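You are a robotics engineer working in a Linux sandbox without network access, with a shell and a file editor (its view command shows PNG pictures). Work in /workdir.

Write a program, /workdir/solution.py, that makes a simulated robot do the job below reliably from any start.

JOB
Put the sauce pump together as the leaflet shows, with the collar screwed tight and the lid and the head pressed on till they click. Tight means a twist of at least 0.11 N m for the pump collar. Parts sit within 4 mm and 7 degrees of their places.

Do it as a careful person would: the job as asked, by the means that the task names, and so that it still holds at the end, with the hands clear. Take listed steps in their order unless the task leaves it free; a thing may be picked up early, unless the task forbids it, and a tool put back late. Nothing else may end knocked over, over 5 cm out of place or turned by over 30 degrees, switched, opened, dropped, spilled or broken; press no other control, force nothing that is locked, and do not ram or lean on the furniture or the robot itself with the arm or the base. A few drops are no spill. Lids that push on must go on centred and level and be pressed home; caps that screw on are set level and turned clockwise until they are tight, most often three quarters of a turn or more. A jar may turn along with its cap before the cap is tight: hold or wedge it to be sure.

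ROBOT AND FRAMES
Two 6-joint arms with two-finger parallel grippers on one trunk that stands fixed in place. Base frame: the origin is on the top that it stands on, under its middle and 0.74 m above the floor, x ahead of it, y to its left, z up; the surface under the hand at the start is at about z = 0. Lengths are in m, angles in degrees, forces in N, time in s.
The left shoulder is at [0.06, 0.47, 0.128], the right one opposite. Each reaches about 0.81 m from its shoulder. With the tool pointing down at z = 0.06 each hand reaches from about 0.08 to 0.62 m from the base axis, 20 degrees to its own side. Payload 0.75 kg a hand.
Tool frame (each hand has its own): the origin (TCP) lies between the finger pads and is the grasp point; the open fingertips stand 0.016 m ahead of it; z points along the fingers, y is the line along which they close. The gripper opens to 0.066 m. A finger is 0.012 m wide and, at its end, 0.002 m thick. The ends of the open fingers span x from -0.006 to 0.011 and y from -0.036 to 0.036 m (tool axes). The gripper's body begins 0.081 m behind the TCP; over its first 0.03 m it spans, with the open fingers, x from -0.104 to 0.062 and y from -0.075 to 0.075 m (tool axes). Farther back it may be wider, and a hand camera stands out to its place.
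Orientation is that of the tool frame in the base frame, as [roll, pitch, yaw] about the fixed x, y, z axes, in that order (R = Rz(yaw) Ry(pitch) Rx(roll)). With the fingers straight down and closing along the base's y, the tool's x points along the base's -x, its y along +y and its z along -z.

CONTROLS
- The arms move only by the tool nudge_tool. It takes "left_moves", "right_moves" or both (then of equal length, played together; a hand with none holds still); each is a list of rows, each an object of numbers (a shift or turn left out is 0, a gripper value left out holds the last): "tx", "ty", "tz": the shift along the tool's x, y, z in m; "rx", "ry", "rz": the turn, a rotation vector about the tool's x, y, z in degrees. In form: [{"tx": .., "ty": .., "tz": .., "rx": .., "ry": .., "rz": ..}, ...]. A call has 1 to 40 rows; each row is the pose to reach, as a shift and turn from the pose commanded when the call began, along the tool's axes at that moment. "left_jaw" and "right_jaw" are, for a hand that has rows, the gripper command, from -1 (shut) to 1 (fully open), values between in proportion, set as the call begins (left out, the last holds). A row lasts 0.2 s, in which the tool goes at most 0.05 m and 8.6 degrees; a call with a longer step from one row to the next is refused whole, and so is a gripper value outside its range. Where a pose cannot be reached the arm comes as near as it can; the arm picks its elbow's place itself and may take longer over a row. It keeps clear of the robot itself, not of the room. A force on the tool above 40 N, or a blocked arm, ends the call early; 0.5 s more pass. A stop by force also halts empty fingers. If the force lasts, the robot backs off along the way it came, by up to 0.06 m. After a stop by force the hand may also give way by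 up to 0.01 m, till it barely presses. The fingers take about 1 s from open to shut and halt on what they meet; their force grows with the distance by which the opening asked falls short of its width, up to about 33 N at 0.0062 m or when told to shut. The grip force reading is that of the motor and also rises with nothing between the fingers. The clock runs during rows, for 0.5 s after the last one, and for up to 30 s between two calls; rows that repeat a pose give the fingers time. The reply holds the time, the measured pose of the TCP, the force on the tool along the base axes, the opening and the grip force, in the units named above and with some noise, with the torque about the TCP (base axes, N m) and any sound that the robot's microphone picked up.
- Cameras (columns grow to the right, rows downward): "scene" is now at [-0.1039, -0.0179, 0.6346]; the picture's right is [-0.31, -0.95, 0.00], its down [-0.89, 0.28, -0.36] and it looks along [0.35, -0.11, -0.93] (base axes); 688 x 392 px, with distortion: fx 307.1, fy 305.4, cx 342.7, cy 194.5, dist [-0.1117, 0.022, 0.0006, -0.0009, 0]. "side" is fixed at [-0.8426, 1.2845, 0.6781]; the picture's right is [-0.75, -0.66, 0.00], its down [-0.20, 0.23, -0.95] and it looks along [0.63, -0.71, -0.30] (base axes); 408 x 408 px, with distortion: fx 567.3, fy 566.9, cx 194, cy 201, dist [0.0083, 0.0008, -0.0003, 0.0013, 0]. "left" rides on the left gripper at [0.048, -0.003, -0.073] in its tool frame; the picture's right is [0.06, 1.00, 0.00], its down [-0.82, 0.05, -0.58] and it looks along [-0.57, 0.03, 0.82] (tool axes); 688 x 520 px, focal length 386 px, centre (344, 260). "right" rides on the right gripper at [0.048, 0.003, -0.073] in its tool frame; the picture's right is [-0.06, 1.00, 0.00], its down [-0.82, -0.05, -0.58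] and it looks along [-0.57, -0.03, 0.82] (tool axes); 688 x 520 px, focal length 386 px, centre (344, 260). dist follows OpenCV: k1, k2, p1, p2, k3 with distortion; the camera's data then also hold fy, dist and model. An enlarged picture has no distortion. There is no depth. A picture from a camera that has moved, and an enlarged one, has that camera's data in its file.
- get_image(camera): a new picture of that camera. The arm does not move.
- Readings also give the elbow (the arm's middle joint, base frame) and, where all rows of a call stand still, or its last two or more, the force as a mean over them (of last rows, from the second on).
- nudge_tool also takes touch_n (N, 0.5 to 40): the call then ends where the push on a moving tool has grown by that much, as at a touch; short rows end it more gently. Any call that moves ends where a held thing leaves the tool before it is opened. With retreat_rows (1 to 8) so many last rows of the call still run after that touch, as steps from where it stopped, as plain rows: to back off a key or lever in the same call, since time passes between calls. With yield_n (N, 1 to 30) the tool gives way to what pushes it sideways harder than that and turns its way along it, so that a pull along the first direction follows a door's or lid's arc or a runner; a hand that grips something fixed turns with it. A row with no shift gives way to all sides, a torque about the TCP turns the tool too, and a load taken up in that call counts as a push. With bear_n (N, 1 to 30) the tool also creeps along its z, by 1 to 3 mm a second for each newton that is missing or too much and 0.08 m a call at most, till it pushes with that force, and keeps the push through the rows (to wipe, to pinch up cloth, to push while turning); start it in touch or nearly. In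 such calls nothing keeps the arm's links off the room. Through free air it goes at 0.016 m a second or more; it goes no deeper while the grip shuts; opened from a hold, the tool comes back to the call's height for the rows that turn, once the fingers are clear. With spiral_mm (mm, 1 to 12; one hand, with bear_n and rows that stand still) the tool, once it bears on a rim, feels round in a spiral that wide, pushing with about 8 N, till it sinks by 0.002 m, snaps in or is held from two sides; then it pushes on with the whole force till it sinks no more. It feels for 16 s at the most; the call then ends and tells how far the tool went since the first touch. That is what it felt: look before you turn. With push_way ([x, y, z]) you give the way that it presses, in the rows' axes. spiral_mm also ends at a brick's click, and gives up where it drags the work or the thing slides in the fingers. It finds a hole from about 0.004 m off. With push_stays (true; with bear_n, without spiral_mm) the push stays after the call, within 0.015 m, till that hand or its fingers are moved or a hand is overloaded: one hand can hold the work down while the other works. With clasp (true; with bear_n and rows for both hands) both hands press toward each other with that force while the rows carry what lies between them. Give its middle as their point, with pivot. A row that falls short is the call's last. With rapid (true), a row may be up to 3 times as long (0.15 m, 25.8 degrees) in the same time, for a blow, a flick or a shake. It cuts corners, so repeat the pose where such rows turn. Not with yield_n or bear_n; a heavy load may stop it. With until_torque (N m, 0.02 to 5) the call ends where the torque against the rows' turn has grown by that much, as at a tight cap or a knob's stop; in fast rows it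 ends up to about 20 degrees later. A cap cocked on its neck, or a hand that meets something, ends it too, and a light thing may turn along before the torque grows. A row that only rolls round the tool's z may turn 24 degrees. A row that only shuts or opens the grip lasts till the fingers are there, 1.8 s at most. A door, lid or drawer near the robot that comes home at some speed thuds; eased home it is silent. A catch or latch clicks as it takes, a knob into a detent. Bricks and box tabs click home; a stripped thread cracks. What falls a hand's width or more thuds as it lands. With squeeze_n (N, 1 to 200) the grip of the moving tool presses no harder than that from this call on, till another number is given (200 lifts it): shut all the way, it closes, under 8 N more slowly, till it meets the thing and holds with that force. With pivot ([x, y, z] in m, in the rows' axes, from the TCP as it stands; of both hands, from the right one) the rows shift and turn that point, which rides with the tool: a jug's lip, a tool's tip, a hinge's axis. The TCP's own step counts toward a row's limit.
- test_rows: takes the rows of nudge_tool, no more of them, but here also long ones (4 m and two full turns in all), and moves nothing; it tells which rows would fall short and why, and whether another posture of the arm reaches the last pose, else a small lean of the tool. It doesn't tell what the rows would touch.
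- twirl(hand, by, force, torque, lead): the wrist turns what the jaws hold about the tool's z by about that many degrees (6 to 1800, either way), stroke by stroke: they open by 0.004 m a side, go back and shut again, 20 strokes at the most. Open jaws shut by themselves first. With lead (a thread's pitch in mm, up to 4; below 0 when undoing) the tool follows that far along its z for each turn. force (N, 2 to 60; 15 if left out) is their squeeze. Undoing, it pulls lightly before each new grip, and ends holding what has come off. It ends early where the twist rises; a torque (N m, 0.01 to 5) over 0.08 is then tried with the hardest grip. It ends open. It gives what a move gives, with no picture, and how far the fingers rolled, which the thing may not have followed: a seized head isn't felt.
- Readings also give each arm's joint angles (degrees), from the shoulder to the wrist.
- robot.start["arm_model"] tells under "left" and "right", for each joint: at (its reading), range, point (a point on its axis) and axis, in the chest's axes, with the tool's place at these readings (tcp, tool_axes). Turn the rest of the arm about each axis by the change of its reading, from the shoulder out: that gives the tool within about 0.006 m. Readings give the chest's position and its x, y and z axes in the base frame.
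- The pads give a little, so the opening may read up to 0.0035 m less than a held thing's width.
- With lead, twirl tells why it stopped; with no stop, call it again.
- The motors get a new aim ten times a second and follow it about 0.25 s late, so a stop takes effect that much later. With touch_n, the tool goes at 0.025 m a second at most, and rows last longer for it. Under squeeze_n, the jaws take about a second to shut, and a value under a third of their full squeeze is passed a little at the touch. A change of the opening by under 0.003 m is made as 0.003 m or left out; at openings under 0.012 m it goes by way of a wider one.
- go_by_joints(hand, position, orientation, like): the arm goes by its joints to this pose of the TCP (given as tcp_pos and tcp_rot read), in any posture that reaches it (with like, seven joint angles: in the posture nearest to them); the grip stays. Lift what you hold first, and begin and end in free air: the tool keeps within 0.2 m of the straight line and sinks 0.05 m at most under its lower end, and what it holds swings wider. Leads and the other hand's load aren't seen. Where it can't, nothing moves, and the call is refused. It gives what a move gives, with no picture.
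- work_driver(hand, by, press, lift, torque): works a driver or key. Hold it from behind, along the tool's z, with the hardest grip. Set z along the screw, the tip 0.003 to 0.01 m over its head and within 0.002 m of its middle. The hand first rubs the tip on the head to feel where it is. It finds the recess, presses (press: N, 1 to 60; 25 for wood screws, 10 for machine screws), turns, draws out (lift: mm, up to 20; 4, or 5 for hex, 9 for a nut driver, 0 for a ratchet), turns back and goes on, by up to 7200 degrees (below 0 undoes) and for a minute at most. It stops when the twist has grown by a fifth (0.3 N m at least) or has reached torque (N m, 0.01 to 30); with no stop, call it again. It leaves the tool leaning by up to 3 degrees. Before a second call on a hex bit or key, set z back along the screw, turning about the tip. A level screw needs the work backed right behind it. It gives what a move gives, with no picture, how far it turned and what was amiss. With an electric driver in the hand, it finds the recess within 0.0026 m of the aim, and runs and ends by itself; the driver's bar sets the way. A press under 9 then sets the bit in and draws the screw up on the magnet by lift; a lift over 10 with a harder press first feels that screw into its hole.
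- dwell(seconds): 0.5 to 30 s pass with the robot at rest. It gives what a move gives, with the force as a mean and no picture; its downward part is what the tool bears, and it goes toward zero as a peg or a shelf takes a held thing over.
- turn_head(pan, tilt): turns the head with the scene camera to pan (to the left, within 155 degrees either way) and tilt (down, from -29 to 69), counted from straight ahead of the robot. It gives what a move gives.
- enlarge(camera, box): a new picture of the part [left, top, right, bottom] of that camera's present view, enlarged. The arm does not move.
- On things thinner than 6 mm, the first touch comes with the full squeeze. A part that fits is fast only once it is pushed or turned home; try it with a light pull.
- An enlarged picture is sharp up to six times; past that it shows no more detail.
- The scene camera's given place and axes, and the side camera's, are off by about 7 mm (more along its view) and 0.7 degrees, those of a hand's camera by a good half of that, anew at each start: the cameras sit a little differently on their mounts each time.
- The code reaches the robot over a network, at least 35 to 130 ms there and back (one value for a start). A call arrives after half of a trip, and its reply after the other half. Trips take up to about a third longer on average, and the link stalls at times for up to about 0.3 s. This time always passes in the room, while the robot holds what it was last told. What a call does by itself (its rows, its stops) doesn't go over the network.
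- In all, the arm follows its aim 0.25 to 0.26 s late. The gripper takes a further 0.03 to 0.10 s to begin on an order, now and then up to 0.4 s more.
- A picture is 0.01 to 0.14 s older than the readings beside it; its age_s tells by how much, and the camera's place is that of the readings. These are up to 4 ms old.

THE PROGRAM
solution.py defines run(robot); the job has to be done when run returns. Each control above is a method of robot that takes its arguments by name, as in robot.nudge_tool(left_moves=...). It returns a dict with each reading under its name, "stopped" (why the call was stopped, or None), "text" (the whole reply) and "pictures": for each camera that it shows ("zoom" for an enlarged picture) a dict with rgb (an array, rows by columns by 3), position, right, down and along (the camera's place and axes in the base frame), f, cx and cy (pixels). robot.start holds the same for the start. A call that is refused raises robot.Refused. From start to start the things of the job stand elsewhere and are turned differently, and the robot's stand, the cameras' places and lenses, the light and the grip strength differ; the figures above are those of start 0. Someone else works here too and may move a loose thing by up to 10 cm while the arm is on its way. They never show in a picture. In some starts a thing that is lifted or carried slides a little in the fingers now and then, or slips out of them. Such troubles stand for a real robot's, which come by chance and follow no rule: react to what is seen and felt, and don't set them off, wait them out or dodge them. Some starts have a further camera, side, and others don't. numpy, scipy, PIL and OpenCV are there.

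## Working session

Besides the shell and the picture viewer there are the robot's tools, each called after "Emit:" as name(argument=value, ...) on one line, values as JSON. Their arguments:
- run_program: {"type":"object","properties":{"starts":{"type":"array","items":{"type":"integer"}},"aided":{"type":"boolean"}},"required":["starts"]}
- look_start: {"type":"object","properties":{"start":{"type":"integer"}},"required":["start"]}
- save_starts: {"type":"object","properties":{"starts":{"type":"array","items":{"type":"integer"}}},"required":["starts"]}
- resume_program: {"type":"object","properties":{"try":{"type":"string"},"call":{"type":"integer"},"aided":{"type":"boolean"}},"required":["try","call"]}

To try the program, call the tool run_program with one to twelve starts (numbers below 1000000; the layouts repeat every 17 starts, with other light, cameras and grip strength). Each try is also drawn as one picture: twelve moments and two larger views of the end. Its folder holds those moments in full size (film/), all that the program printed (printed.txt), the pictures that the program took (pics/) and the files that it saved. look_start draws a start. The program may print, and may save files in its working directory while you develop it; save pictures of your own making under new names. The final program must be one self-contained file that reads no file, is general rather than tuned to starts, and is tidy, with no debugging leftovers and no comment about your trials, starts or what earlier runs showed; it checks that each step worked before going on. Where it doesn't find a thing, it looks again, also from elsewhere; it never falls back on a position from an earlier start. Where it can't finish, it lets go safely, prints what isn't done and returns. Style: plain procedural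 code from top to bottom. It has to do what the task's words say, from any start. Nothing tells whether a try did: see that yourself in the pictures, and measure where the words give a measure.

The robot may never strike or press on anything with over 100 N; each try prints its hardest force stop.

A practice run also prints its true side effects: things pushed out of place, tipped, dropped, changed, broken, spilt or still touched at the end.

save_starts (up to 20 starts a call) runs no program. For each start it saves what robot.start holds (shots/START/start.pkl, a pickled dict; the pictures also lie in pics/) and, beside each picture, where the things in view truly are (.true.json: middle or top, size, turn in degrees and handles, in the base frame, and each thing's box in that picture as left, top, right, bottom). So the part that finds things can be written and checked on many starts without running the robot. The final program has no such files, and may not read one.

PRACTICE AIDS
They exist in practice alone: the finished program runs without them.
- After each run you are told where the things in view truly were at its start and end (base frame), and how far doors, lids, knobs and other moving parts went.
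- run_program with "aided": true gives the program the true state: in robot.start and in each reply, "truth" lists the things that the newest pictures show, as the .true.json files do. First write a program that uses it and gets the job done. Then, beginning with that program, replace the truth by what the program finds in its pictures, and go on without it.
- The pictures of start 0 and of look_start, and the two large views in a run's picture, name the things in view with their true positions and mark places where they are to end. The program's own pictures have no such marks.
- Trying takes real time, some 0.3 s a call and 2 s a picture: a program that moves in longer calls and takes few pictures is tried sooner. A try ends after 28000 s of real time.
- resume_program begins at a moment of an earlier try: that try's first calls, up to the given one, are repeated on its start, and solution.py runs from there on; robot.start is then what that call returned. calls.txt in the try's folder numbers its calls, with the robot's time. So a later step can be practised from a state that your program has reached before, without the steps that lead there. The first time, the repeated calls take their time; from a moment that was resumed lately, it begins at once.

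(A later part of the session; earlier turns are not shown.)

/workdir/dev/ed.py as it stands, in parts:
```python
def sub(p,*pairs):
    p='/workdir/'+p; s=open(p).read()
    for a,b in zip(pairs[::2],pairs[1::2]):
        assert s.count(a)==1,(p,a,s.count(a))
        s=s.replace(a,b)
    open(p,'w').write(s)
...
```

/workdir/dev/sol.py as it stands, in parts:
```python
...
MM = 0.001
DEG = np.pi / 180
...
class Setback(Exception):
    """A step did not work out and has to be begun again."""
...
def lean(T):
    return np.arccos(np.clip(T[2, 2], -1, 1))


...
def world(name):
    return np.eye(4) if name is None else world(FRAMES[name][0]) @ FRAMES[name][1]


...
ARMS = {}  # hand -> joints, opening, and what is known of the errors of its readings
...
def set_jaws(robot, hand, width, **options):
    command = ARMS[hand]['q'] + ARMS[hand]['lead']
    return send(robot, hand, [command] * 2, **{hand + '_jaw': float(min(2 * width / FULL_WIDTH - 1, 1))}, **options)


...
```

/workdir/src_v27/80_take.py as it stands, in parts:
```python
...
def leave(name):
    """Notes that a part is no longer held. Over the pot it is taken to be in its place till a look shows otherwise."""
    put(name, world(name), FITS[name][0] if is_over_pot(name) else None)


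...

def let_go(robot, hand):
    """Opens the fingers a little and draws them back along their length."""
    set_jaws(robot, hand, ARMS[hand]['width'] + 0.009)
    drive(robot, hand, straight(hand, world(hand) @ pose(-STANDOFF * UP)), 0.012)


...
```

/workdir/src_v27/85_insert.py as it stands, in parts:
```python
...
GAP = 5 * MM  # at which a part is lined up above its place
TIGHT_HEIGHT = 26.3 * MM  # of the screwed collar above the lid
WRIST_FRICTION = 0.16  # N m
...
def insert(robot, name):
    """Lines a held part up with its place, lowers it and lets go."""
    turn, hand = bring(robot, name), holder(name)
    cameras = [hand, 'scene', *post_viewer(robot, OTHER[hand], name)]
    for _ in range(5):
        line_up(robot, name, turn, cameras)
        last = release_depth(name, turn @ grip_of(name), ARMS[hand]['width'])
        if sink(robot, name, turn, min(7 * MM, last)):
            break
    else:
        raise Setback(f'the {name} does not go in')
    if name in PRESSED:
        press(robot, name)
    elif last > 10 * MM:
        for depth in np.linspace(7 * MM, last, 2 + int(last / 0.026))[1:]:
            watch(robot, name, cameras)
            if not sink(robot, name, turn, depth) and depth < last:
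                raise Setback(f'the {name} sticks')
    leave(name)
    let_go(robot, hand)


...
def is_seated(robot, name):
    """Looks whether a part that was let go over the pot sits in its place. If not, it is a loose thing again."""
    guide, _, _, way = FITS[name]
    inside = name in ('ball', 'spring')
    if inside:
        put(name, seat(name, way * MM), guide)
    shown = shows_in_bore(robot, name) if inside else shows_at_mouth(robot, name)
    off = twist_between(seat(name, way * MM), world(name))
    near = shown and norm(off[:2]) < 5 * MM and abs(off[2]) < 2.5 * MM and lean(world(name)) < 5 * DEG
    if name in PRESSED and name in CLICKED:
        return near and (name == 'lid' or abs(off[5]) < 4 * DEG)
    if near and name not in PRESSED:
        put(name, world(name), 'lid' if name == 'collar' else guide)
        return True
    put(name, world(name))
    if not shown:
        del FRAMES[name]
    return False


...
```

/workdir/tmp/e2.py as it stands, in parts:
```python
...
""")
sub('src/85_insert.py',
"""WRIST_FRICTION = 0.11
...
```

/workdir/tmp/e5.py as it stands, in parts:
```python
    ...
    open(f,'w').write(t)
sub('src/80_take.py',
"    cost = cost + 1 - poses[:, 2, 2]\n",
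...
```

```bash
cd /workdir; cat src/70_grasp.py src/50_motion.py
```

```text
# ---------------------------------------------------------------- choosing grasps

# In the leaflet's order: what a part goes onto, the heights on that and on the part that meet first, and how far
# the part then goes down (mm).
FITS = {'lid': ('pot', 118, 0, 13.5), 'barrel': ('lid', 40, 0, 115.4), 'ball': ('barrel', 130, -6.5, 124.5),
        'spring': ('barrel', 130, 0, 107.5), 'plunger': ('barrel', 130, 0, 32.5), 'collar': ('plunger', 100, 32, 58),
        'head': ('plunger', 100, 0, 14.5)}
INNER = ('barrel', 'ball', 'spring', 'plunger')
PRESSED = ('lid', 'head')
# The cylinders by which a part may be held: radius, lowest and highest point, and heights to aim at (mm).
GRIPS = {'lid': [(20, 19, 39, (27, 31, 35))], 'ball': [(6.5, 0, 0, (0,))],
         'barrel': [(14.5, 119, 129.5, (123, 126, 129)), (14.5, 70, 115, (88, 96, 102))],
         'spring': [(10.2, 0.5, 74.5, (5, 11, 25, 50, 64, 70))], 'plunger': [(6, 25, 98, (65, 80, 90))],
         'collar': [(24.8, 1, 33.5, (8, 17, 26))], 'head': [(19, 16.5, 27.5, (20, 23, 26)), (10.8, 1, 14, (4, 7))]}
PAD_MIDDLE = 4 * MM  # along the tool's x
STANDOFF = 0.045
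GRASPS = {}
TRIED = []  # the poses of the tool at which a grasp was begun


def grasps(name):
    """All sound ways to hold a part: the tool's poses in its frame, the widths, the points held, and the costs."""
    if name not in GRASPS:
        rows = []
        for radius, low, high, heights in GRIPS[name]:
            height, tilt, depth = grid(np.array(heights) * MM, np.arange(-165, 181, 15) * DEG, np.array([12.5, 11, 6, 0]) * MM)
            tools = pose(height[:, None] * UP, spin(1, np.pi - tilt)) @ pose(-depth[:, None] * UP - [PAD_MIDDLE, 0, 0])
            x, _, z = apply(inv(tools), np.arange(low, high + 0.1, 0.5)[:, None] * MM * UP).transpose(2, 0, 1) / MM
            on_pad = (z > -12) & (z < 14) & (x > -0.17 * (15.7 - z)) & (x < 8.5 + 0.24 * (15.7 - z))
            length = on_pad.sum(1) / 2 + 10 * (name == 'ball')
            cost = 5 / (length + 0.1) + 4 / (15.7 - np.where(on_pad, z, 15).min(1)) + 0.6 * np.abs(tilt) * (name in PRESSED)
            for turn in pose(axes=spin(2, np.arange(0, 360, 15) * DEG)):
                spheres = hand_spheres((2 * radius + 3) * MM)
                if name == 'head' or not turn[1, 0] and turn[0, 0] > 0:
                    gap = thing_distance(name, apply(turn @ tools, spheres[:, :3]).reshape(-1, 3)).reshape(len(tools), -1)
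                    sound = ((gap - spheres[:, 3]).min(1) > 1.3 * MM) & (length >= 5)
                rows.append((turn @ tools[sound], np.full(sound.sum(), 2 * radius * MM), height[sound], cost[sound]))
        GRASPS[name] = [np.concatenate(column) for column in zip(*rows)]
    return GRASPS[name]


def opening(width):
    return np.minimum(width + 0.015, FULL_WIDTH)


def seat(name, depth):
    """The upright pose of a part that has gone a depth past the first meeting with what it goes onto."""
    guide, mouth, nose, way = FITS[name]
    place = apply(world(guide), mouth * MM * UP)
    share = np.clip(np.asarray(depth)[..., None] / (way * MM), 0, 1)
    aside = (world('pot')[:3, 3] - place) * [1, 1, 0]
    return pose(place + share * aside - (nose * MM + np.asarray(depth)[..., None]) * UP, world('pot')[:3, :3])


def hover_depth(name):
    return SKIN[name][:, 2].min() - FITS[name][2] * MM - 0.025


def turns(name):
    """The ways in which a part may be turned from its upright pose without any difference to the job."""
    if name == 'ball':
        azimuth, tilt, roll = grid(np.arange(0, 360, 30) * DEG, np.array([0, 15, 30, 45]) * DEG, np.arange(0, 360, 30) * DEG)
        return pose(axes=spin(2, azimuth) @ spin(1, tilt) @ spin(2, roll - azimuth))[(tilt > 0) | (azimuth == 0)]
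    about = pose(axes=spin(2, np.arange(0, 1 if name == 'head' else 360, 15) * DEG))
    return np.concatenate([about, about @ pose(0.075 * UP, spin(0, np.pi))]) if name == 'spring' else about


def release_depth(name, grasp, width):
    """How deep a part can be lowered with a grasp before the fingertips come too near the rim."""
    _, _, nose, way = FITS[name]
    tips = hand_spheres(width)[np.r_[:15, len(FINGER):len(FINGER) + 15]]
    room = (apply(grasp, tips[:, :3])[..., 2] - tips[:, 3]).min(-1) - (nose + (6 if name == 'ball' else 2)) * MM
    return np.minimum(np.where(name in INNER, room, np.inf), way * MM)


def placings(hand, name, grasp, width):
    """For a grasp and each of the part's turns, the cost of putting the part in."""
    tools = turns(name) @ grasp
    depth = release_depth(name, tools, width)
    release = seat(name, depth) @ tools
    cost, q = strain(hand, np.stack([seat(name, hover_depth(name)) @ tools, release, release @ pose(-STANDOFF * UP)], 1))
    cost = cost + ((0 if name == 'ball' else FITS[name][3] * MM) - depth) / 0.02
    able = np.isfinite(cost)
    if able.any():
        cost[able] += crowding(hand, q[able], width + 0.008, (name,))
    return cost


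def placing_cost(hand, name, index, known):
    """The least cost of putting a part in with one of its grasps; those that differ only by a turn share it."""
    tools, widths, heights, _ = grasps(name)
    key = hand, index if name == 'head' else (*tools[index, 2].round(4), widths[index])
    if key not in known:
        known[key] = placings(hand, name, tools[index], widths[index]).min()
    return known[key]


def picking_costs(hand, name):
    """The cost of taking a part from where it lies with each of its grasps."""
    tools, widths, _, cost = grasps(name)
    tools = world(name) @ tools
    effort, q = strain(hand, np.stack([tools @ pose(-STANDOFF * UP), tools, pose(STANDOFF * UP) @ tools], 1))
    cost = cost + effort + 0.15 * norm(q[:, 0] - ARMS[hand]['q'], axis=1).clip(None, 1)
    for tried in TRIED:
        alike = np.abs((tools * tried)[:, :3, 1:3].sum(1)).min(1) > 0.85
        cost += 0.6 * alike * (norm(tools[:, :3, 3] - tried[:3, 3], axis=1) < 0.02)
    palms = apply(tools, PALM[:, :3])[..., 2] - PALM[:, 3]
    cost[palms.min(1) < 0.004] = np.inf
    able = np.isfinite(cost)
    if able.any():
        eyes = (forward(hand, q[able, :2]) @ FRAMES[hand + ' camera'][1])[..., :3, 3].reshape(-1, 3)
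        blocked = hidden(eyes, middle_of(name), (hand, name, *BOARDS)).reshape(-1, 2).any(1)
        cost[able] += crowding(hand, q[able], opening(widths[able])) + 1.5 * blocked
    return cost


def plan_handover(giver, name, grasp, width):
    """For a part in one hand: the other hand's grasp, and the pose of the part at which the two meet; or None."""
    taker, known = OTHER[giver], {}
    tools, widths, _, costs = grasps(name)
    retreat = pose(-np.array([0, 0.015, STANDOFF])[:, None] * UP)

    def swept(tool, opened):
        spheres = hand_spheres(opened)
        return apply(tool @ retreat, spheres[:, :3]).reshape(-1, 3), np.tile(spheres[:, 3], len(retreat))

    mine, sizes = swept(grasp, width + 0.008)
    options = []
    for index in RNG.permutation(len(tools))[:500]:
        theirs, radii = swept(tools[index], opening(widths[index]))
        gap = (cdist(mine, theirs) - sizes[:, None] - radii).min()
        if gap > 4 * MM:
            options.append((costs[index] + 6 * MM / gap, index))
    options = [(cost + placing_cost(taker, name, index, known), index) for cost, index in sorted(options)[:120]]
    meetings = pose(RNG.uniform((0.15, -0.25, 0.08), (0.42, 0.25, 0.36), (20000, 3)), Rotation.random(20000, RNG).as_matrix())
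    giving, held = strain(giver, meetings[:, None] @ grasp @ retreat)
    able = np.isfinite(giving)
    meetings, giving, held = meetings[able], giving[able], held[able]
    for cost, index in sorted(options)[:12]:
        taking, q = strain(taker, meetings[:, None] @ tools[index] @ retreat)
        effort = cost + giving + taking + 2 * meetings[:, 2, 3]
        for i in np.argsort(effort)[:min(60, np.isfinite(effort).sum())]:
            if min(clearance(giver, held[i], width, (name, taker)).min(),
                   clearance(taker, q[i], FULL_WIDTH, (name, giver)).min()) > 0.029:
                return index, meetings[i]
    return None


def choose_grasp(name, hands):
    """The hand and the grasp with which to take a part: one that also puts it in or, failing that, can pass it on."""
    best, known = (np.inf, None), {}
    costs = {hand: picking_costs(hand, name) for hand in hands}
    ranked = sorted((cost, hand, index) for hand in hands for index, cost in enumerate(costs[hand]) if np.isfinite(cost))
    for cost, hand, index in ranked:
        if cost + 0.3 > best[0]:
            break
        best = min(best, (cost + placing_cost(hand, name, index, known), (hand, index)), key=lambda pair: pair[0])
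    if best[1]:
        return best[1]
    tools, widths, _, _ = grasps(name)
    for _, hand, index in ranked[:60:3]:
        if plan_handover(hand, name, tools[index], widths[index]):
            return hand, index
    forget(name)
    raise Setback(f'no grasp of the {name} is within reach')


# ---------------------------------------------------------------- moving the arms

SAG = np.array([0, -0.65, -0.55, 0, -0.1, 0]) * DEG  # the lead of the command that bears the arm's weight
PLAY = np.array([0.25, 0.48, 0.22, 0.04, 0.02, 0.04]) * DEG  # the further lead that overcomes a joint's friction
STIFFNESS = np.array([60.0, 265, 227, 15, 37, 10])  # N m per radian
SCATTER = 0.13 * DEG  # of a joint that is moved
BEARING = 12  # N: an upward force that the joints' friction does not account for
SLACK = 6 * DEG  # by which a joint may pass the range that is planned with

# The errors of an arm's readings: lasting ones of the joints, the shoulder's place, and ones that change with posture.
LASTING = np.r_[np.array([0.8, 1, 1, 2, 3, 3.5]) * DEG, np.full(3, 8 * MM)]
PASSING = np.array([0.25, 0.25, 0.3, 0.6, 0.6, 0.6]) * DEG
CLICKED = set()  # the parts that were held while a click was heard


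def update_arm(hand):
    arm = ARMS[hand]
    arm['q'] = arm['read'] + arm['errors'][:6] + arm['errors'][9:]
    put(hand, forward(hand, arm['q']))


def note(reply):
    """Takes over the readings of a reply. What is known of an arm's passing errors fades as it moves."""
    for hand, arm in ARMS.items():
        axes = Rotation.from_euler('xyz', reply[hand + '_tcp_rot'], degrees=True).as_matrix()
        read = inverse(hand, pose(reply[hand + '_tcp_pos'] + arm['errors'][6:9], axes))
        moved = read - arm.get('read', read)
        kept = np.r_[np.ones(9), np.full(6, np.exp(-norm(moved * [1, 1, 1, 0.5, 0.5, 0.03]) / 0.8))]
        arm['doubt'] = arm['doubt'] * np.outer(kept, kept) + np.diag(np.r_[LASTING, PASSING] ** 2 * (1 - kept ** 2))
        arm.update(read=read, errors=arm['errors'] * kept, lead=arm['lead'] - moved, width=reply[hand + '_width'])
        update_arm(hand)
    if any(word in reply['text'] for word in ('snap', 'click')):
        CLICKED.update(name for hand in SIDE for name in family(hand))
    return reply


def error_effect(hand):
    J = jacobian(hand, ARMS[hand]['q'])
    return np.c_[J, np.eye(6, 3), J]


def hand_doubt(hand):
    """How far the hand may be from where it is believed to be, as (mm, degrees)."""
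    H = error_effect(hand)
    spread = np.sqrt(np.diag(H @ ARMS[hand]['doubt'] @ H.T))
    return np.hypot(spread[:3] / MM, 0.8), np.hypot(spread[3:] / DEG, 0.25)


def learn(hand):
    """Accounts for the pose in which a hand was seen by the errors of its readings."""
    arm, H = ARMS[hand], error_effect(hand)
    doubt = arm['doubt'] + np.diag(np.r_[0 * LASTING, 0.5 * PASSING] ** 2)
    gain = doubt @ H.T @ inv(H @ doubt @ H.T + 1e-10 * np.eye(6))
    arm['errors'] = arm['errors'] + gain @ twist_between(forward(hand, arm['q']), world(hand))
    arm['doubt'] = doubt - gain @ H @ doubt
    update_arm(hand)


def along_path(hand, path, pace):
    """Joints along a path, one set for each row, easing in and out."""
    path = np.array(path)
    q = np.vstack([np.linspace(a, b, 20, endpoint=False) for a, b in zip(path, path[1:])] + [path[-1]])
    T = forward(hand, q)
    turn = Rotation.from_matrix(np.swapaxes(T[:-1, :3, :3], 1, 2) @ T[1:, :3, :3]).magnitude()
    rows = np.max([norm(np.diff(T[:, :3, 3], axis=0), axis=1) / pace, turn / (170 * DEG * pace),
                   np.abs(np.diff(q, axis=0)).max(1) / (230 * DEG * pace)], 0)
    done = np.r_[0, np.cumsum(rows + 1e-9)]
    count = int(done[-1]) + 4
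    speed = np.minimum(np.minimum(np.arange(1, count + 1), np.arange(count, 0, -1)), 3)
    return np.array([np.interp(np.r_[0, np.cumsum(speed)] / speed.sum() * done[-1], done, column) for column in q.T]).T


def send(robot, hand, commands, **options):
    """Plays commanded joints as rows. A stop is a setback, unless it was asked for."""
    arm = ARMS[hand]
    commands = np.vstack([arm['q'] + arm['lead'], commands]) - arm['q'] + arm['read']
    poses = forward(hand, commands)
    for first in range(0, len(poses) - 1, 40):
        steps = inv(poses[first]) @ poses[first + 1:first + 41]
        rows = np.c_[steps[:, :3, 3], Rotation.from_matrix(steps[:, :3, :3]).as_rotvec(degrees=True)]
        rows = [dict(zip(('tx', 'ty', 'tz', 'rx', 'ry', 'rz'), row)) for row in rows.tolist()]
        reply = note(robot.nudge_tool(**{hand + '_moves': rows}, **options))
        arm['lead'] = commands[first + len(rows)] - arm['read']
        if 'out of reach' in reply['text']:
            arm.update(lead=SAG, push=0 * SAG)
            raise Setback(f'the {hand} arm fell short of its aim')
        if reply['stopped']:
            arm.update(lead=0 * SAG, push=0 * SAG)
            if 'until_torque' not in options:
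                raise Setback(f"the {hand} arm was stopped: {reply['stopped']}")
            break
    return reply


def drive(robot, hand, path, pace=0.033, push=0.0, free=True):
    """Moves along a path of joints, leading each by its friction and by a downward push in newtons.

    A joint that is not to move is commanded to the middle of its play, where friction holds it. A move through
    free air ends with a known lead, which keeps the reckoning of the command from drifting.
    """
    arm = ARMS[hand]
    if joint_margin(path[-1]) < min(-SLACK, joint_margin(arm['q']) - DEG):
        raise Setback(f'the {hand} arm cannot reach its aim')
    q = along_path(hand, [arm['q'], *path], pace)
    way = np.sign(np.diff(q, axis=0).round(7))
    lead = SAG + np.where(way == 0, np.clip(arm['lead'] - arm['push'] - SAG, -0.3 * PLAY, 0.3 * PLAY), PLAY * way)
    bend = np.linspace(arm['push'], -push * jacobian(hand, q[-1])[2] / STIFFNESS, len(q))[1:]
    arm['push'] = bend[-1]
    reply = send(robot, hand, q[1:] + lead + bend)
    if free:
        moved = np.abs(arm['q'] - q[0]) / DEG
        trust = np.r_[moved[:3] > 0.12, np.where(moved[3:] > 3, 1, 0.35)]
        arm['lead'] = arm['lead'] + trust * (SAG + PLAY * np.where(way[-1] == 0, np.sign(arm['q'] - q[0]), way[-1]) - arm['lead'])
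        arm['lead'][:3] = np.clip(arm['lead'], SAG - PLAY, SAG + PLAY)[:3]
    return reply


def straight(hand, tool):
    """Joints along the straight line from where the hand is to a pose, as far as the arm can follow it."""
    twist = twist_between(world(hand), tool)
    shares = np.linspace(0, 1, 2 + int(norm(twist[:3]) / 0.01))[1:]
    q = inverse(hand, np.array([shifted(world(hand), share * twist) for share in shares]))
    sound = (joint_margin(q) > -SLACK) & (np.abs(np.diff(np.vstack([ARMS[hand]['q'], q]), axis=0)).max(1) < 0.6)
    return [ARMS[hand]['q'], *q[np.logical_and.accumulate(sound)]]


def miss(hand, tool, point):
    """The twist from the hand to a pose, taken at a point that rides with the tool."""
    return twist_between(world(hand) @ pose(point), tool @ pose(point))


def trim(hand, tool, point, weights):
    """The joints after a short move, and the miss to expect; big joints rest if their scatter would outweigh their help."""
    q, error = ARMS[hand]['q'], weights @ miss(hand, tool, point)
    J = jacobian(hand, q)
    J[:3] += np.cross(J[3:].T, world(hand)[:3, :3] @ point).T
    options = []
    for big in np.ndindex(2, 2, 2):
        A = weights @ J * np.r_[big, 1, 1, 1]
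        step = np.linalg.lstsq(A, error, rcond=None)[0]
        options.append((q + step, np.hypot(norm(A @ step - error), 1.5 * SCATTER * norm(A[:, :3]))))
    return min(options, key=lambda option: option[1])


def tolerances(along, across, lengthwise, turn):
    """Weights for a miss from how much of it is tolerable across and along a direction (mm), and in degrees."""
    weights = np.eye(6) / (turn * DEG)
    weights[:3, :3] = (np.eye(3) - np.outer(along, along)) / (across * MM) + np.outer(along, along) / (lengthwise * MM)
    return weights


def settle(robot, hand, tool, point, weights):
    """Moves straight to a pose and trims till a point that rides with the tool is in place, or the hand bears on something."""
    error = miss(hand, tool, point)
    if norm(error[:3]) > 0.008 or norm(error[3:]) > 2 * DEG:
        drive(robot, hand, straight(hand, tool), 0.012)
    for _ in range(8):
        q, expected = trim(hand, tool, point, weights)
        if norm(weights @ miss(hand, tool, point)) < np.hypot(expected, 0.9):
            break
        if drive(robot, hand, [q], 0.006)[hand + '_ft_force'][2] > BEARING and miss(hand, tool, point)[2] < 0:
            break


def roll(robot, hand, degrees, step, **options):
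    """Turns the last joint alone, clockwise as the hand sees it, by so many degrees a row."""
    angles = np.linspace(0, degrees * DEG, 2 + int(abs(degrees) / step))[1:, None]
    return send(robot, hand, ARMS[hand]['q'] + ARMS[hand]['lead'] + angles * np.eye(6)[5], **options)


def set_jaws(robot, hand, width, **options):
    command = ARMS[hand]['q'] + ARMS[hand]['lead']
    return send(robot, hand, [command] * 2, **{hand + '_jaw': float(min(2 * width / FULL_WIDTH - 1, 1))}, **options)
```

```bash
cd /workdir; python3 - <<'E'
import sys; sys.path.insert(0,'dev')
from ed import sub
sub('src/80_take.py', '''def let_go(robot, hand):
    """Opens the fingers a little and draws them back along their length."""
    set_jaws(robot, hand, ARMS[hand]['width'] + 0.009)
''', '''def let_go(robot, hand, least=0):
    """Opens the fingers a little, or to a least width, and draws them back along their length."""
    set_jaws(robot, hand, max(ARMS[hand]['width'] + 0.009, least))
''')
sub('src/85_insert.py', '''                raise Setback(f'the {name} sticks')
    leave(name)
    let_go(robot, hand)
''', '''                raise Setback(f'the {name} sticks')
    leave(name)
    let_go(robot, hand, PAST_FLANGE if name == 'barrel' else 0)
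''', '''TIGHT_HEIGHT =''', '''PAST_FLANGE = 54 * MM  # the opening through which the barrel's flange slips
TIGHT_HEIGHT =''',
'''    near = shown and norm(off[:2]) < 5 * MM and abs(off[2]) < 2.5 * MM and lean(world(name)) < 5 * DEG
''', '''    level = abs(off[2]) < (4 if name == 'plunger' else 2.5) * MM and lean(world(name)) < 5 * DEG
    near = shown and level and norm(off[:2]) < 5 * MM
''')
E
cat src/60_look.py
```

```text
# ---------------------------------------------------------------- looking

LENSES = {}  # camera -> its frame, focal length, centre and size
CUBE = np.c_[tuple(grid(*[(-1, 1)] * 3))]
SIGHT = unit(np.array([-0.3, 0, 0.954]))  # in the tool's axes: where a hand's camera sees past the fingers
# How far a thing may have gone unnoticed, as (mm, degrees): the pot, a loose part, a held part along the tool's axes.
SHIFTED = (1.5, 1.5, 0), 0
LOOSE = (2.5, 2.5, 0.7), 3
IN_FINGERS = (1.5, 0.3, 1.5), (0.7, 3, 0.7)
SEEN = 0.3  # the share of its edges that a thing shows at the least when it is where it was fitted
WELL_SEEN = 0.45


def camera_pose(picture):
    axes = np.c_[picture['right'], picture['down'], picture['along']]
    return pose(picture['position'], Rotation.from_matrix(axes).as_matrix())


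def get_ready(robot):
    """Sets up the frames of the robot, and finds where each hand's camera sits from the fingers that it sees."""
    put('pole', pose(axes=spin(1, -11 * DEG)))
    for hand in SIDE:
        put(hand + ' base', pose((0.06, 0.47 * SIDE[hand], 0)))
        ARMS[hand] = dict(errors=np.zeros(15), doubt=np.diag(np.r_[LASTING, PASSING] ** 2), lead=SAG, push=0 * SAG)
    note(robot.turn_head(pan=0, tilt=62))
    for camera in ('scene', *SIDE):
        picture = robot.get_image(camera=camera)['pictures'][camera]
        view = view_of(picture, camera + ' camera')
        LENSES[camera] = {key: view[key] for key in ('camera', 'f', 'centre', 'size')}
        put(view['camera'], camera_pose(picture), camera if camera in SIDE else None)
        if camera in SIDE:
            fit([view], [[camera]], {view['camera']: ((3, 2.5, 4), 0.4)})


def enlarge(robot, camera, box):
    return robot.enlarge(camera=camera, box=[int(round(side)) for side in box])['pictures']['zoom']


def look(robot, camera, place=(0, 0, 0), reach=10.0):
    """A view of what lies within reach of a place, as large as it will go; by default all that the camera sees."""
    lens = LENSES[camera]
    pixels = project(lens, place + 0.75 * reach * CUBE)
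    size = lens['size'] * np.clip((np.ptp(pixels, axis=0) / lens['size']).max(), 0.2, 1)
    corner = np.clip(project(lens, place) - size / 2, 0, lens['size'] - size)
    return view_of(enlarge(robot, camera, np.r_[corner, corner + size]), lens['camera'])


def keep(view):
    """A view that stays good after its camera has moved on."""
    put('earlier ' + view['camera'], world(view['camera']))
    return {**view, 'camera': 'earlier ' + view['camera'], 'arms': [arm_now(hand) for hand in SIDE]}


def overview(robot):
    """One sharp view of the whole table, pieced together from enlarged pictures of the scene camera."""
    f, centre, whole = 850, np.array([850, 420]), np.zeros((1020, 1700, 3), np.uint8)
    for left, top in zip(*grid((64, 395, 230), (58, 160, 262))):
        tile = enlarge(robot, 'scene', (left, top, left + 229, top + 130))
        scale = f / tile['f']
        warp = np.c_[scale * np.eye(2), centre - scale * np.array([tile['cx'], tile['cy']]) + (scale - 1) / 2]
        cv2.warpAffine(tile['rgb'], warp, whole.shape[1::-1], whole, borderMode=cv2.BORDER_TRANSPARENT)
    return make_view(whole, f, centre, 'scene camera')


def level_scene(view):
    """Corrects the height and the lean of the scene camera by the things that stand flat on the table."""
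    flat = [name for name in FLAT[::-1] if name in FRAMES]
    doubts = {name: ((6, 6, 0), (0, 0, 1)) for name in flat}
    fit([view], [[name] for name in flat], {view['camera']: ((0, 0, 10), (0.7, 0.7, 0)), **doubts})


def holder(name):
    return next((hand for hand in SIDE if name in FRAMES and hand in ancestry(name)), None)


def best_of(views, groups, doubts, information, loose=None):
    """The best of several fits, from each view in turn. A loose frame may also be off by four times its doubt."""
    before, results = dict(FRAMES), []
    phases = np.arange(12) * 30 * DEG if loose and groups == [['spring']] else np.zeros(len(views) * (1 + bool(loose)))
    for count, (scale, phase) in enumerate(zip(*grid((1, 4) if loose else 1, phases))):
        FRAMES.update(before)
        put('coil', world('coil') @ pose(axes=spin(2, phase)))
        wider = {name: [np.array(part) * (scale if name == loose else 1) for part in doubt] for name, doubt in doubts.items()}
        quality, left = fit(np.roll(views, count), groups, wider, information)
        credit = np.mean([gleam(view) for view in views]) if loose == 'ball' else 1
        results.append((credit * np.nansum(quality) - 0.04 * scale, np.roll(quality, -count, 0), left, dict(FRAMES)))
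    _, quality, left, frames = max(results, key=lambda result: result[0])
    FRAMES.update(frames)
    return quality.T, left


def turn_to_spout(views):
    """Turns the head, whose body is round, about its own axis if its spout shows clearly better elsewhere."""
    (parent, start), options = FRAMES['head'], []
    for degrees in (0, *range(4, 357, 2)):
        FRAMES['head'], score = (parent, start @ pose(axes=spin(2, degrees * DEG))), 20 * (degrees == 0)
        for view in views:
            P, pixels, normals = outline(view, 'head', 30)
            spout = norm(apply(inv(world('head')), P)[:, :2], axis=1) > 0.02
            if spout.any():
                offset, belief = edge_offsets(view, pixels[spout], normals[spout], 7)
                score += ((belief * np.exp(-0.5 * (offset / 4) ** 2)).max(1) - 0.3).sum()
        options.append((score, FRAMES['head']))
    FRAMES['head'] = max(options, key=lambda option: option[0])[1]


def observe(views, name, doubt=(0, 0), others=()):
    """Fits the pot, the boards and a thing to fresh views, and learns where the hands are.

    The thing comes last or, if it then shows badly, first; a held thing slides about the point that is gripped.
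    The result tells how well each thing showed in each view.
    """
    hands = [hand for hand in SIDE if hand == holder(name) or any(hand in ancestry(view['camera']) for view in views)]
    anchors = [other for other in ('pot', *BOARDS) if other in FRAMES and other != name]
    loose = holder(name) + ' grip' if holder(name) else name
    doubts = {**{anchor: ((1.5, 1.5, 0), (0, 0, 0.5 * (anchor != 'pot'))) for anchor in anchors},
              **{hand: hand_doubt(hand) for hand in hands}, 'scene camera': (0.5, 0.05), **dict(others), loose: doubt}
    stages = [(anchors, [[other for other in family(anchor) if other not in family(name)] for anchor in anchors], None),
              ([name], [family(name)], loose)]
    before, results = dict(FRAMES), []
    for order in (stages, stages[::-1]):
        FRAMES.update(before)
        shown, information = {}, None
        for names, groups, frame in order:
            quality, information = best_of(views, groups, doubts, information, frame)
            shown.update(zip(names, quality))
        results.append((np.nansum([*shown.values(), 2 * shown[name]]), shown, dict(FRAMES)))
        if not (shown[name] < SEEN).any():
            break
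    _, shown, frames = max(results, key=lambda result: result[0])
    FRAMES.update(frames)
    if not (shown[name] > SEEN).any():
        FRAMES[loose] = before[loose]
    for hand in hands:
        learn(hand)
    if name == 'head':
        turn_to_spout(views)
    return {other: np.nan_to_num(quality) for other, quality in shown.items()}


def post_camera(robot, hand, place, distances, elevations, prefer=lambda eyes: 0.0):
    """Takes a hand to where its camera has a clear sight of a place from one of the distances and elevations."""
    distance, elevation, azimuth, roll = grid(distances, np.array(elevations) * DEG, np.arange(0, 360, 12) * DEG,
                                              np.array([-30, 0, 30, 150, 180, 210]) * DEG)
    facing = spin(2, azimuth) @ spin(1, np.pi / 2 + elevation) @ spin(2, roll)
    eyes = place - distance[:, None] * facing[:, :, 2]
    axes = facing @ spin(1, -np.arcsin(SIGHT[0]))
    cost, q = strain(hand, pose(eyes - axes @ FRAMES[hand + ' camera'][1][:3, 3], axes)[:, None])
    cost = cost + prefer(eyes) + 0.1 * norm(q[:, 0] - ARMS[hand]['q'], axis=1)
    for i in np.argsort(cost)[:np.isfinite(cost).sum()]:
        if clearance(hand, q[i], ARMS[hand]['width'])[0] > 0.025 and not hidden(place[None], eyes[i], (hand, 'pot', *FITS))[0]:
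            travel(robot, hand, q[i, 0])
            return True
    return False


def park(robot):
    for hand in sorted(SIDE, key=lambda hand: -world(hand)[2, 3]):
        travel(robot, hand, parked(hand))


def is_there(view, name):
    """Whether a known thing still lies where it did, as far as the view can tell."""
    before = world(name)
    if share_in_sight(view, name) < 0.5:
        return True
    doubt = (1.5, 1.5, 0), 0 if name in ('pot', 'ball') else 1
    if best_fit(view, name, [before], doubt, colour_of(view, name)) < LIKE_ENOUGH:
        put(name, before)
        return False
    return True


def survey(robot):
    """Clears the view and brings the places of all loose things up to date."""
    park(robot)
    view = overview(robot)
    first = 'pot' not in FRAMES
    loose = [name for name in COLOUR if FRAMES.get(name, (None,))[0] is None]
    lost = [name for name in loose if name not in FRAMES or not is_there(view, name)]
    for name in set(lost) & set(FRAMES) - {'pot', 'leaflet'}:
        del FRAMES[name]
    for name in lost:
        if not find(view, name) and name == 'pot':
            hunt(robot, name)
        if name == 'pot' and first:
            level_scene(view)


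def hunt(robot, name):
    """Searches for a thing with the hands' cameras, first where the scene camera cannot see."""
    spots = np.c_[tuple(grid(np.arange(-0.06, back_wall() - 0.04, 0.02), np.arange(-0.52, 0.53, 0.02), 0.016))]
    spots = spots[np.min([thing_distance(other, apply(inv(world(other)), spots)) for other in present()], 0) > 0.005]
    odds = (0.15 + hidden(spots, world('scene camera')[:3, 3])) * np.exp(-(norm(spots - (0.22, 0, 0), axis=1) / 0.3) ** 2)
    if name in MISSED:
        odds += 5 * (norm((spots - MISSED[name])[:, :2], axis=1) < 0.04)
    nearness = np.exp(-(cdist(spots, spots) / 0.07) ** 2)
    for _ in range(14):
        best = (nearness @ odds).argmax()
        for hand in sorted(SIDE, key=lambda hand: -SIDE[hand] * spots[best, 1]):
            travel(robot, OTHER[hand], parked(OTHER[hand]))
            if post_camera(robot, hand, spots[best], (0.26, 0.32), (55, 70, 85), lambda eyes: -2 * eyes[:, 0]):
                view = look(robot, hand)
                if 'pot' in FRAMES and name != 'pot':
                    observe([view], 'pot', SHIFTED)
                if find(view, name):
                    return
                pixels = project(view, spots)
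                inside = np.all((pixels > 40) & (pixels < view['size'] - 40), 1)
                odds[inside & ~hidden(spots, world(view['camera'])[:3, 3])] *= 0.1
                break
        odds *= 1 - 0.7 * nearness[best]
    raise Setback(f'the {name} is nowhere to be seen')


def read_label(robot):
    """Turns the frame of the pot so that its x axis points through the middle of the label."""
    middle = apply(world('pot'), 0.07 * UP)
    views = [look(robot, 'scene', middle, 0.1)]
    for hand in SIDE:
        side = unit(np.array([0.5, 0.87 * SIDE[hand], 0]))
        post_camera(robot, hand, middle, (0.24, 0.3), (25, 35, 45), lambda eyes: -3 * unit((eyes - middle) * [1, 1, 0]) @ side)
        view = look(robot, hand, middle, 0.16)
        observe([view], 'pot', SHIFTED)
        views.append(keep(view))
        travel(robot, hand, parked(hand))
    put('pot', pose(world('pot')[:3, 3], spin(2, label_direction(views))))


def label_direction(views):
    """The steel mirrors the wood of the table, the label does not: its top edge is a step in colour."""
    angles = np.arange(360) * DEG
    outward = np.c_[np.cos(angles), np.sin(angles), 0 * angles]
    evidence = np.zeros(360)
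    for view in views:
        eye, warmth = world(view['camera'])[:3, 3], []
        for height in (0.079, 0.082, 0.089, 0.092):
            P = world('pot')[:3, 3] + 0.048 * outward + height * UP
            column, row = project(view, P).round().astype(int).clip(0, view['size'] - 1).T
            red, green, _ = view['smooth'][row, column].T
            warmth.append(red / green)
        facing = (outward * unit(eye - P)).sum(1) * ~hidden(P + 0.001 * outward - 0.007 * UP, eye, SIDE)
        evidence += ramp(facing, 0.15, 0.5) * (ramp(np.array([-1, -1, 1, 1]) @ warmth / 2, 0.01, 0.06) - 0.5)
    return angles[((np.cos(angles[:, None] - angles) > np.cos(44.5 * DEG)) @ evidence).argmax()]
```

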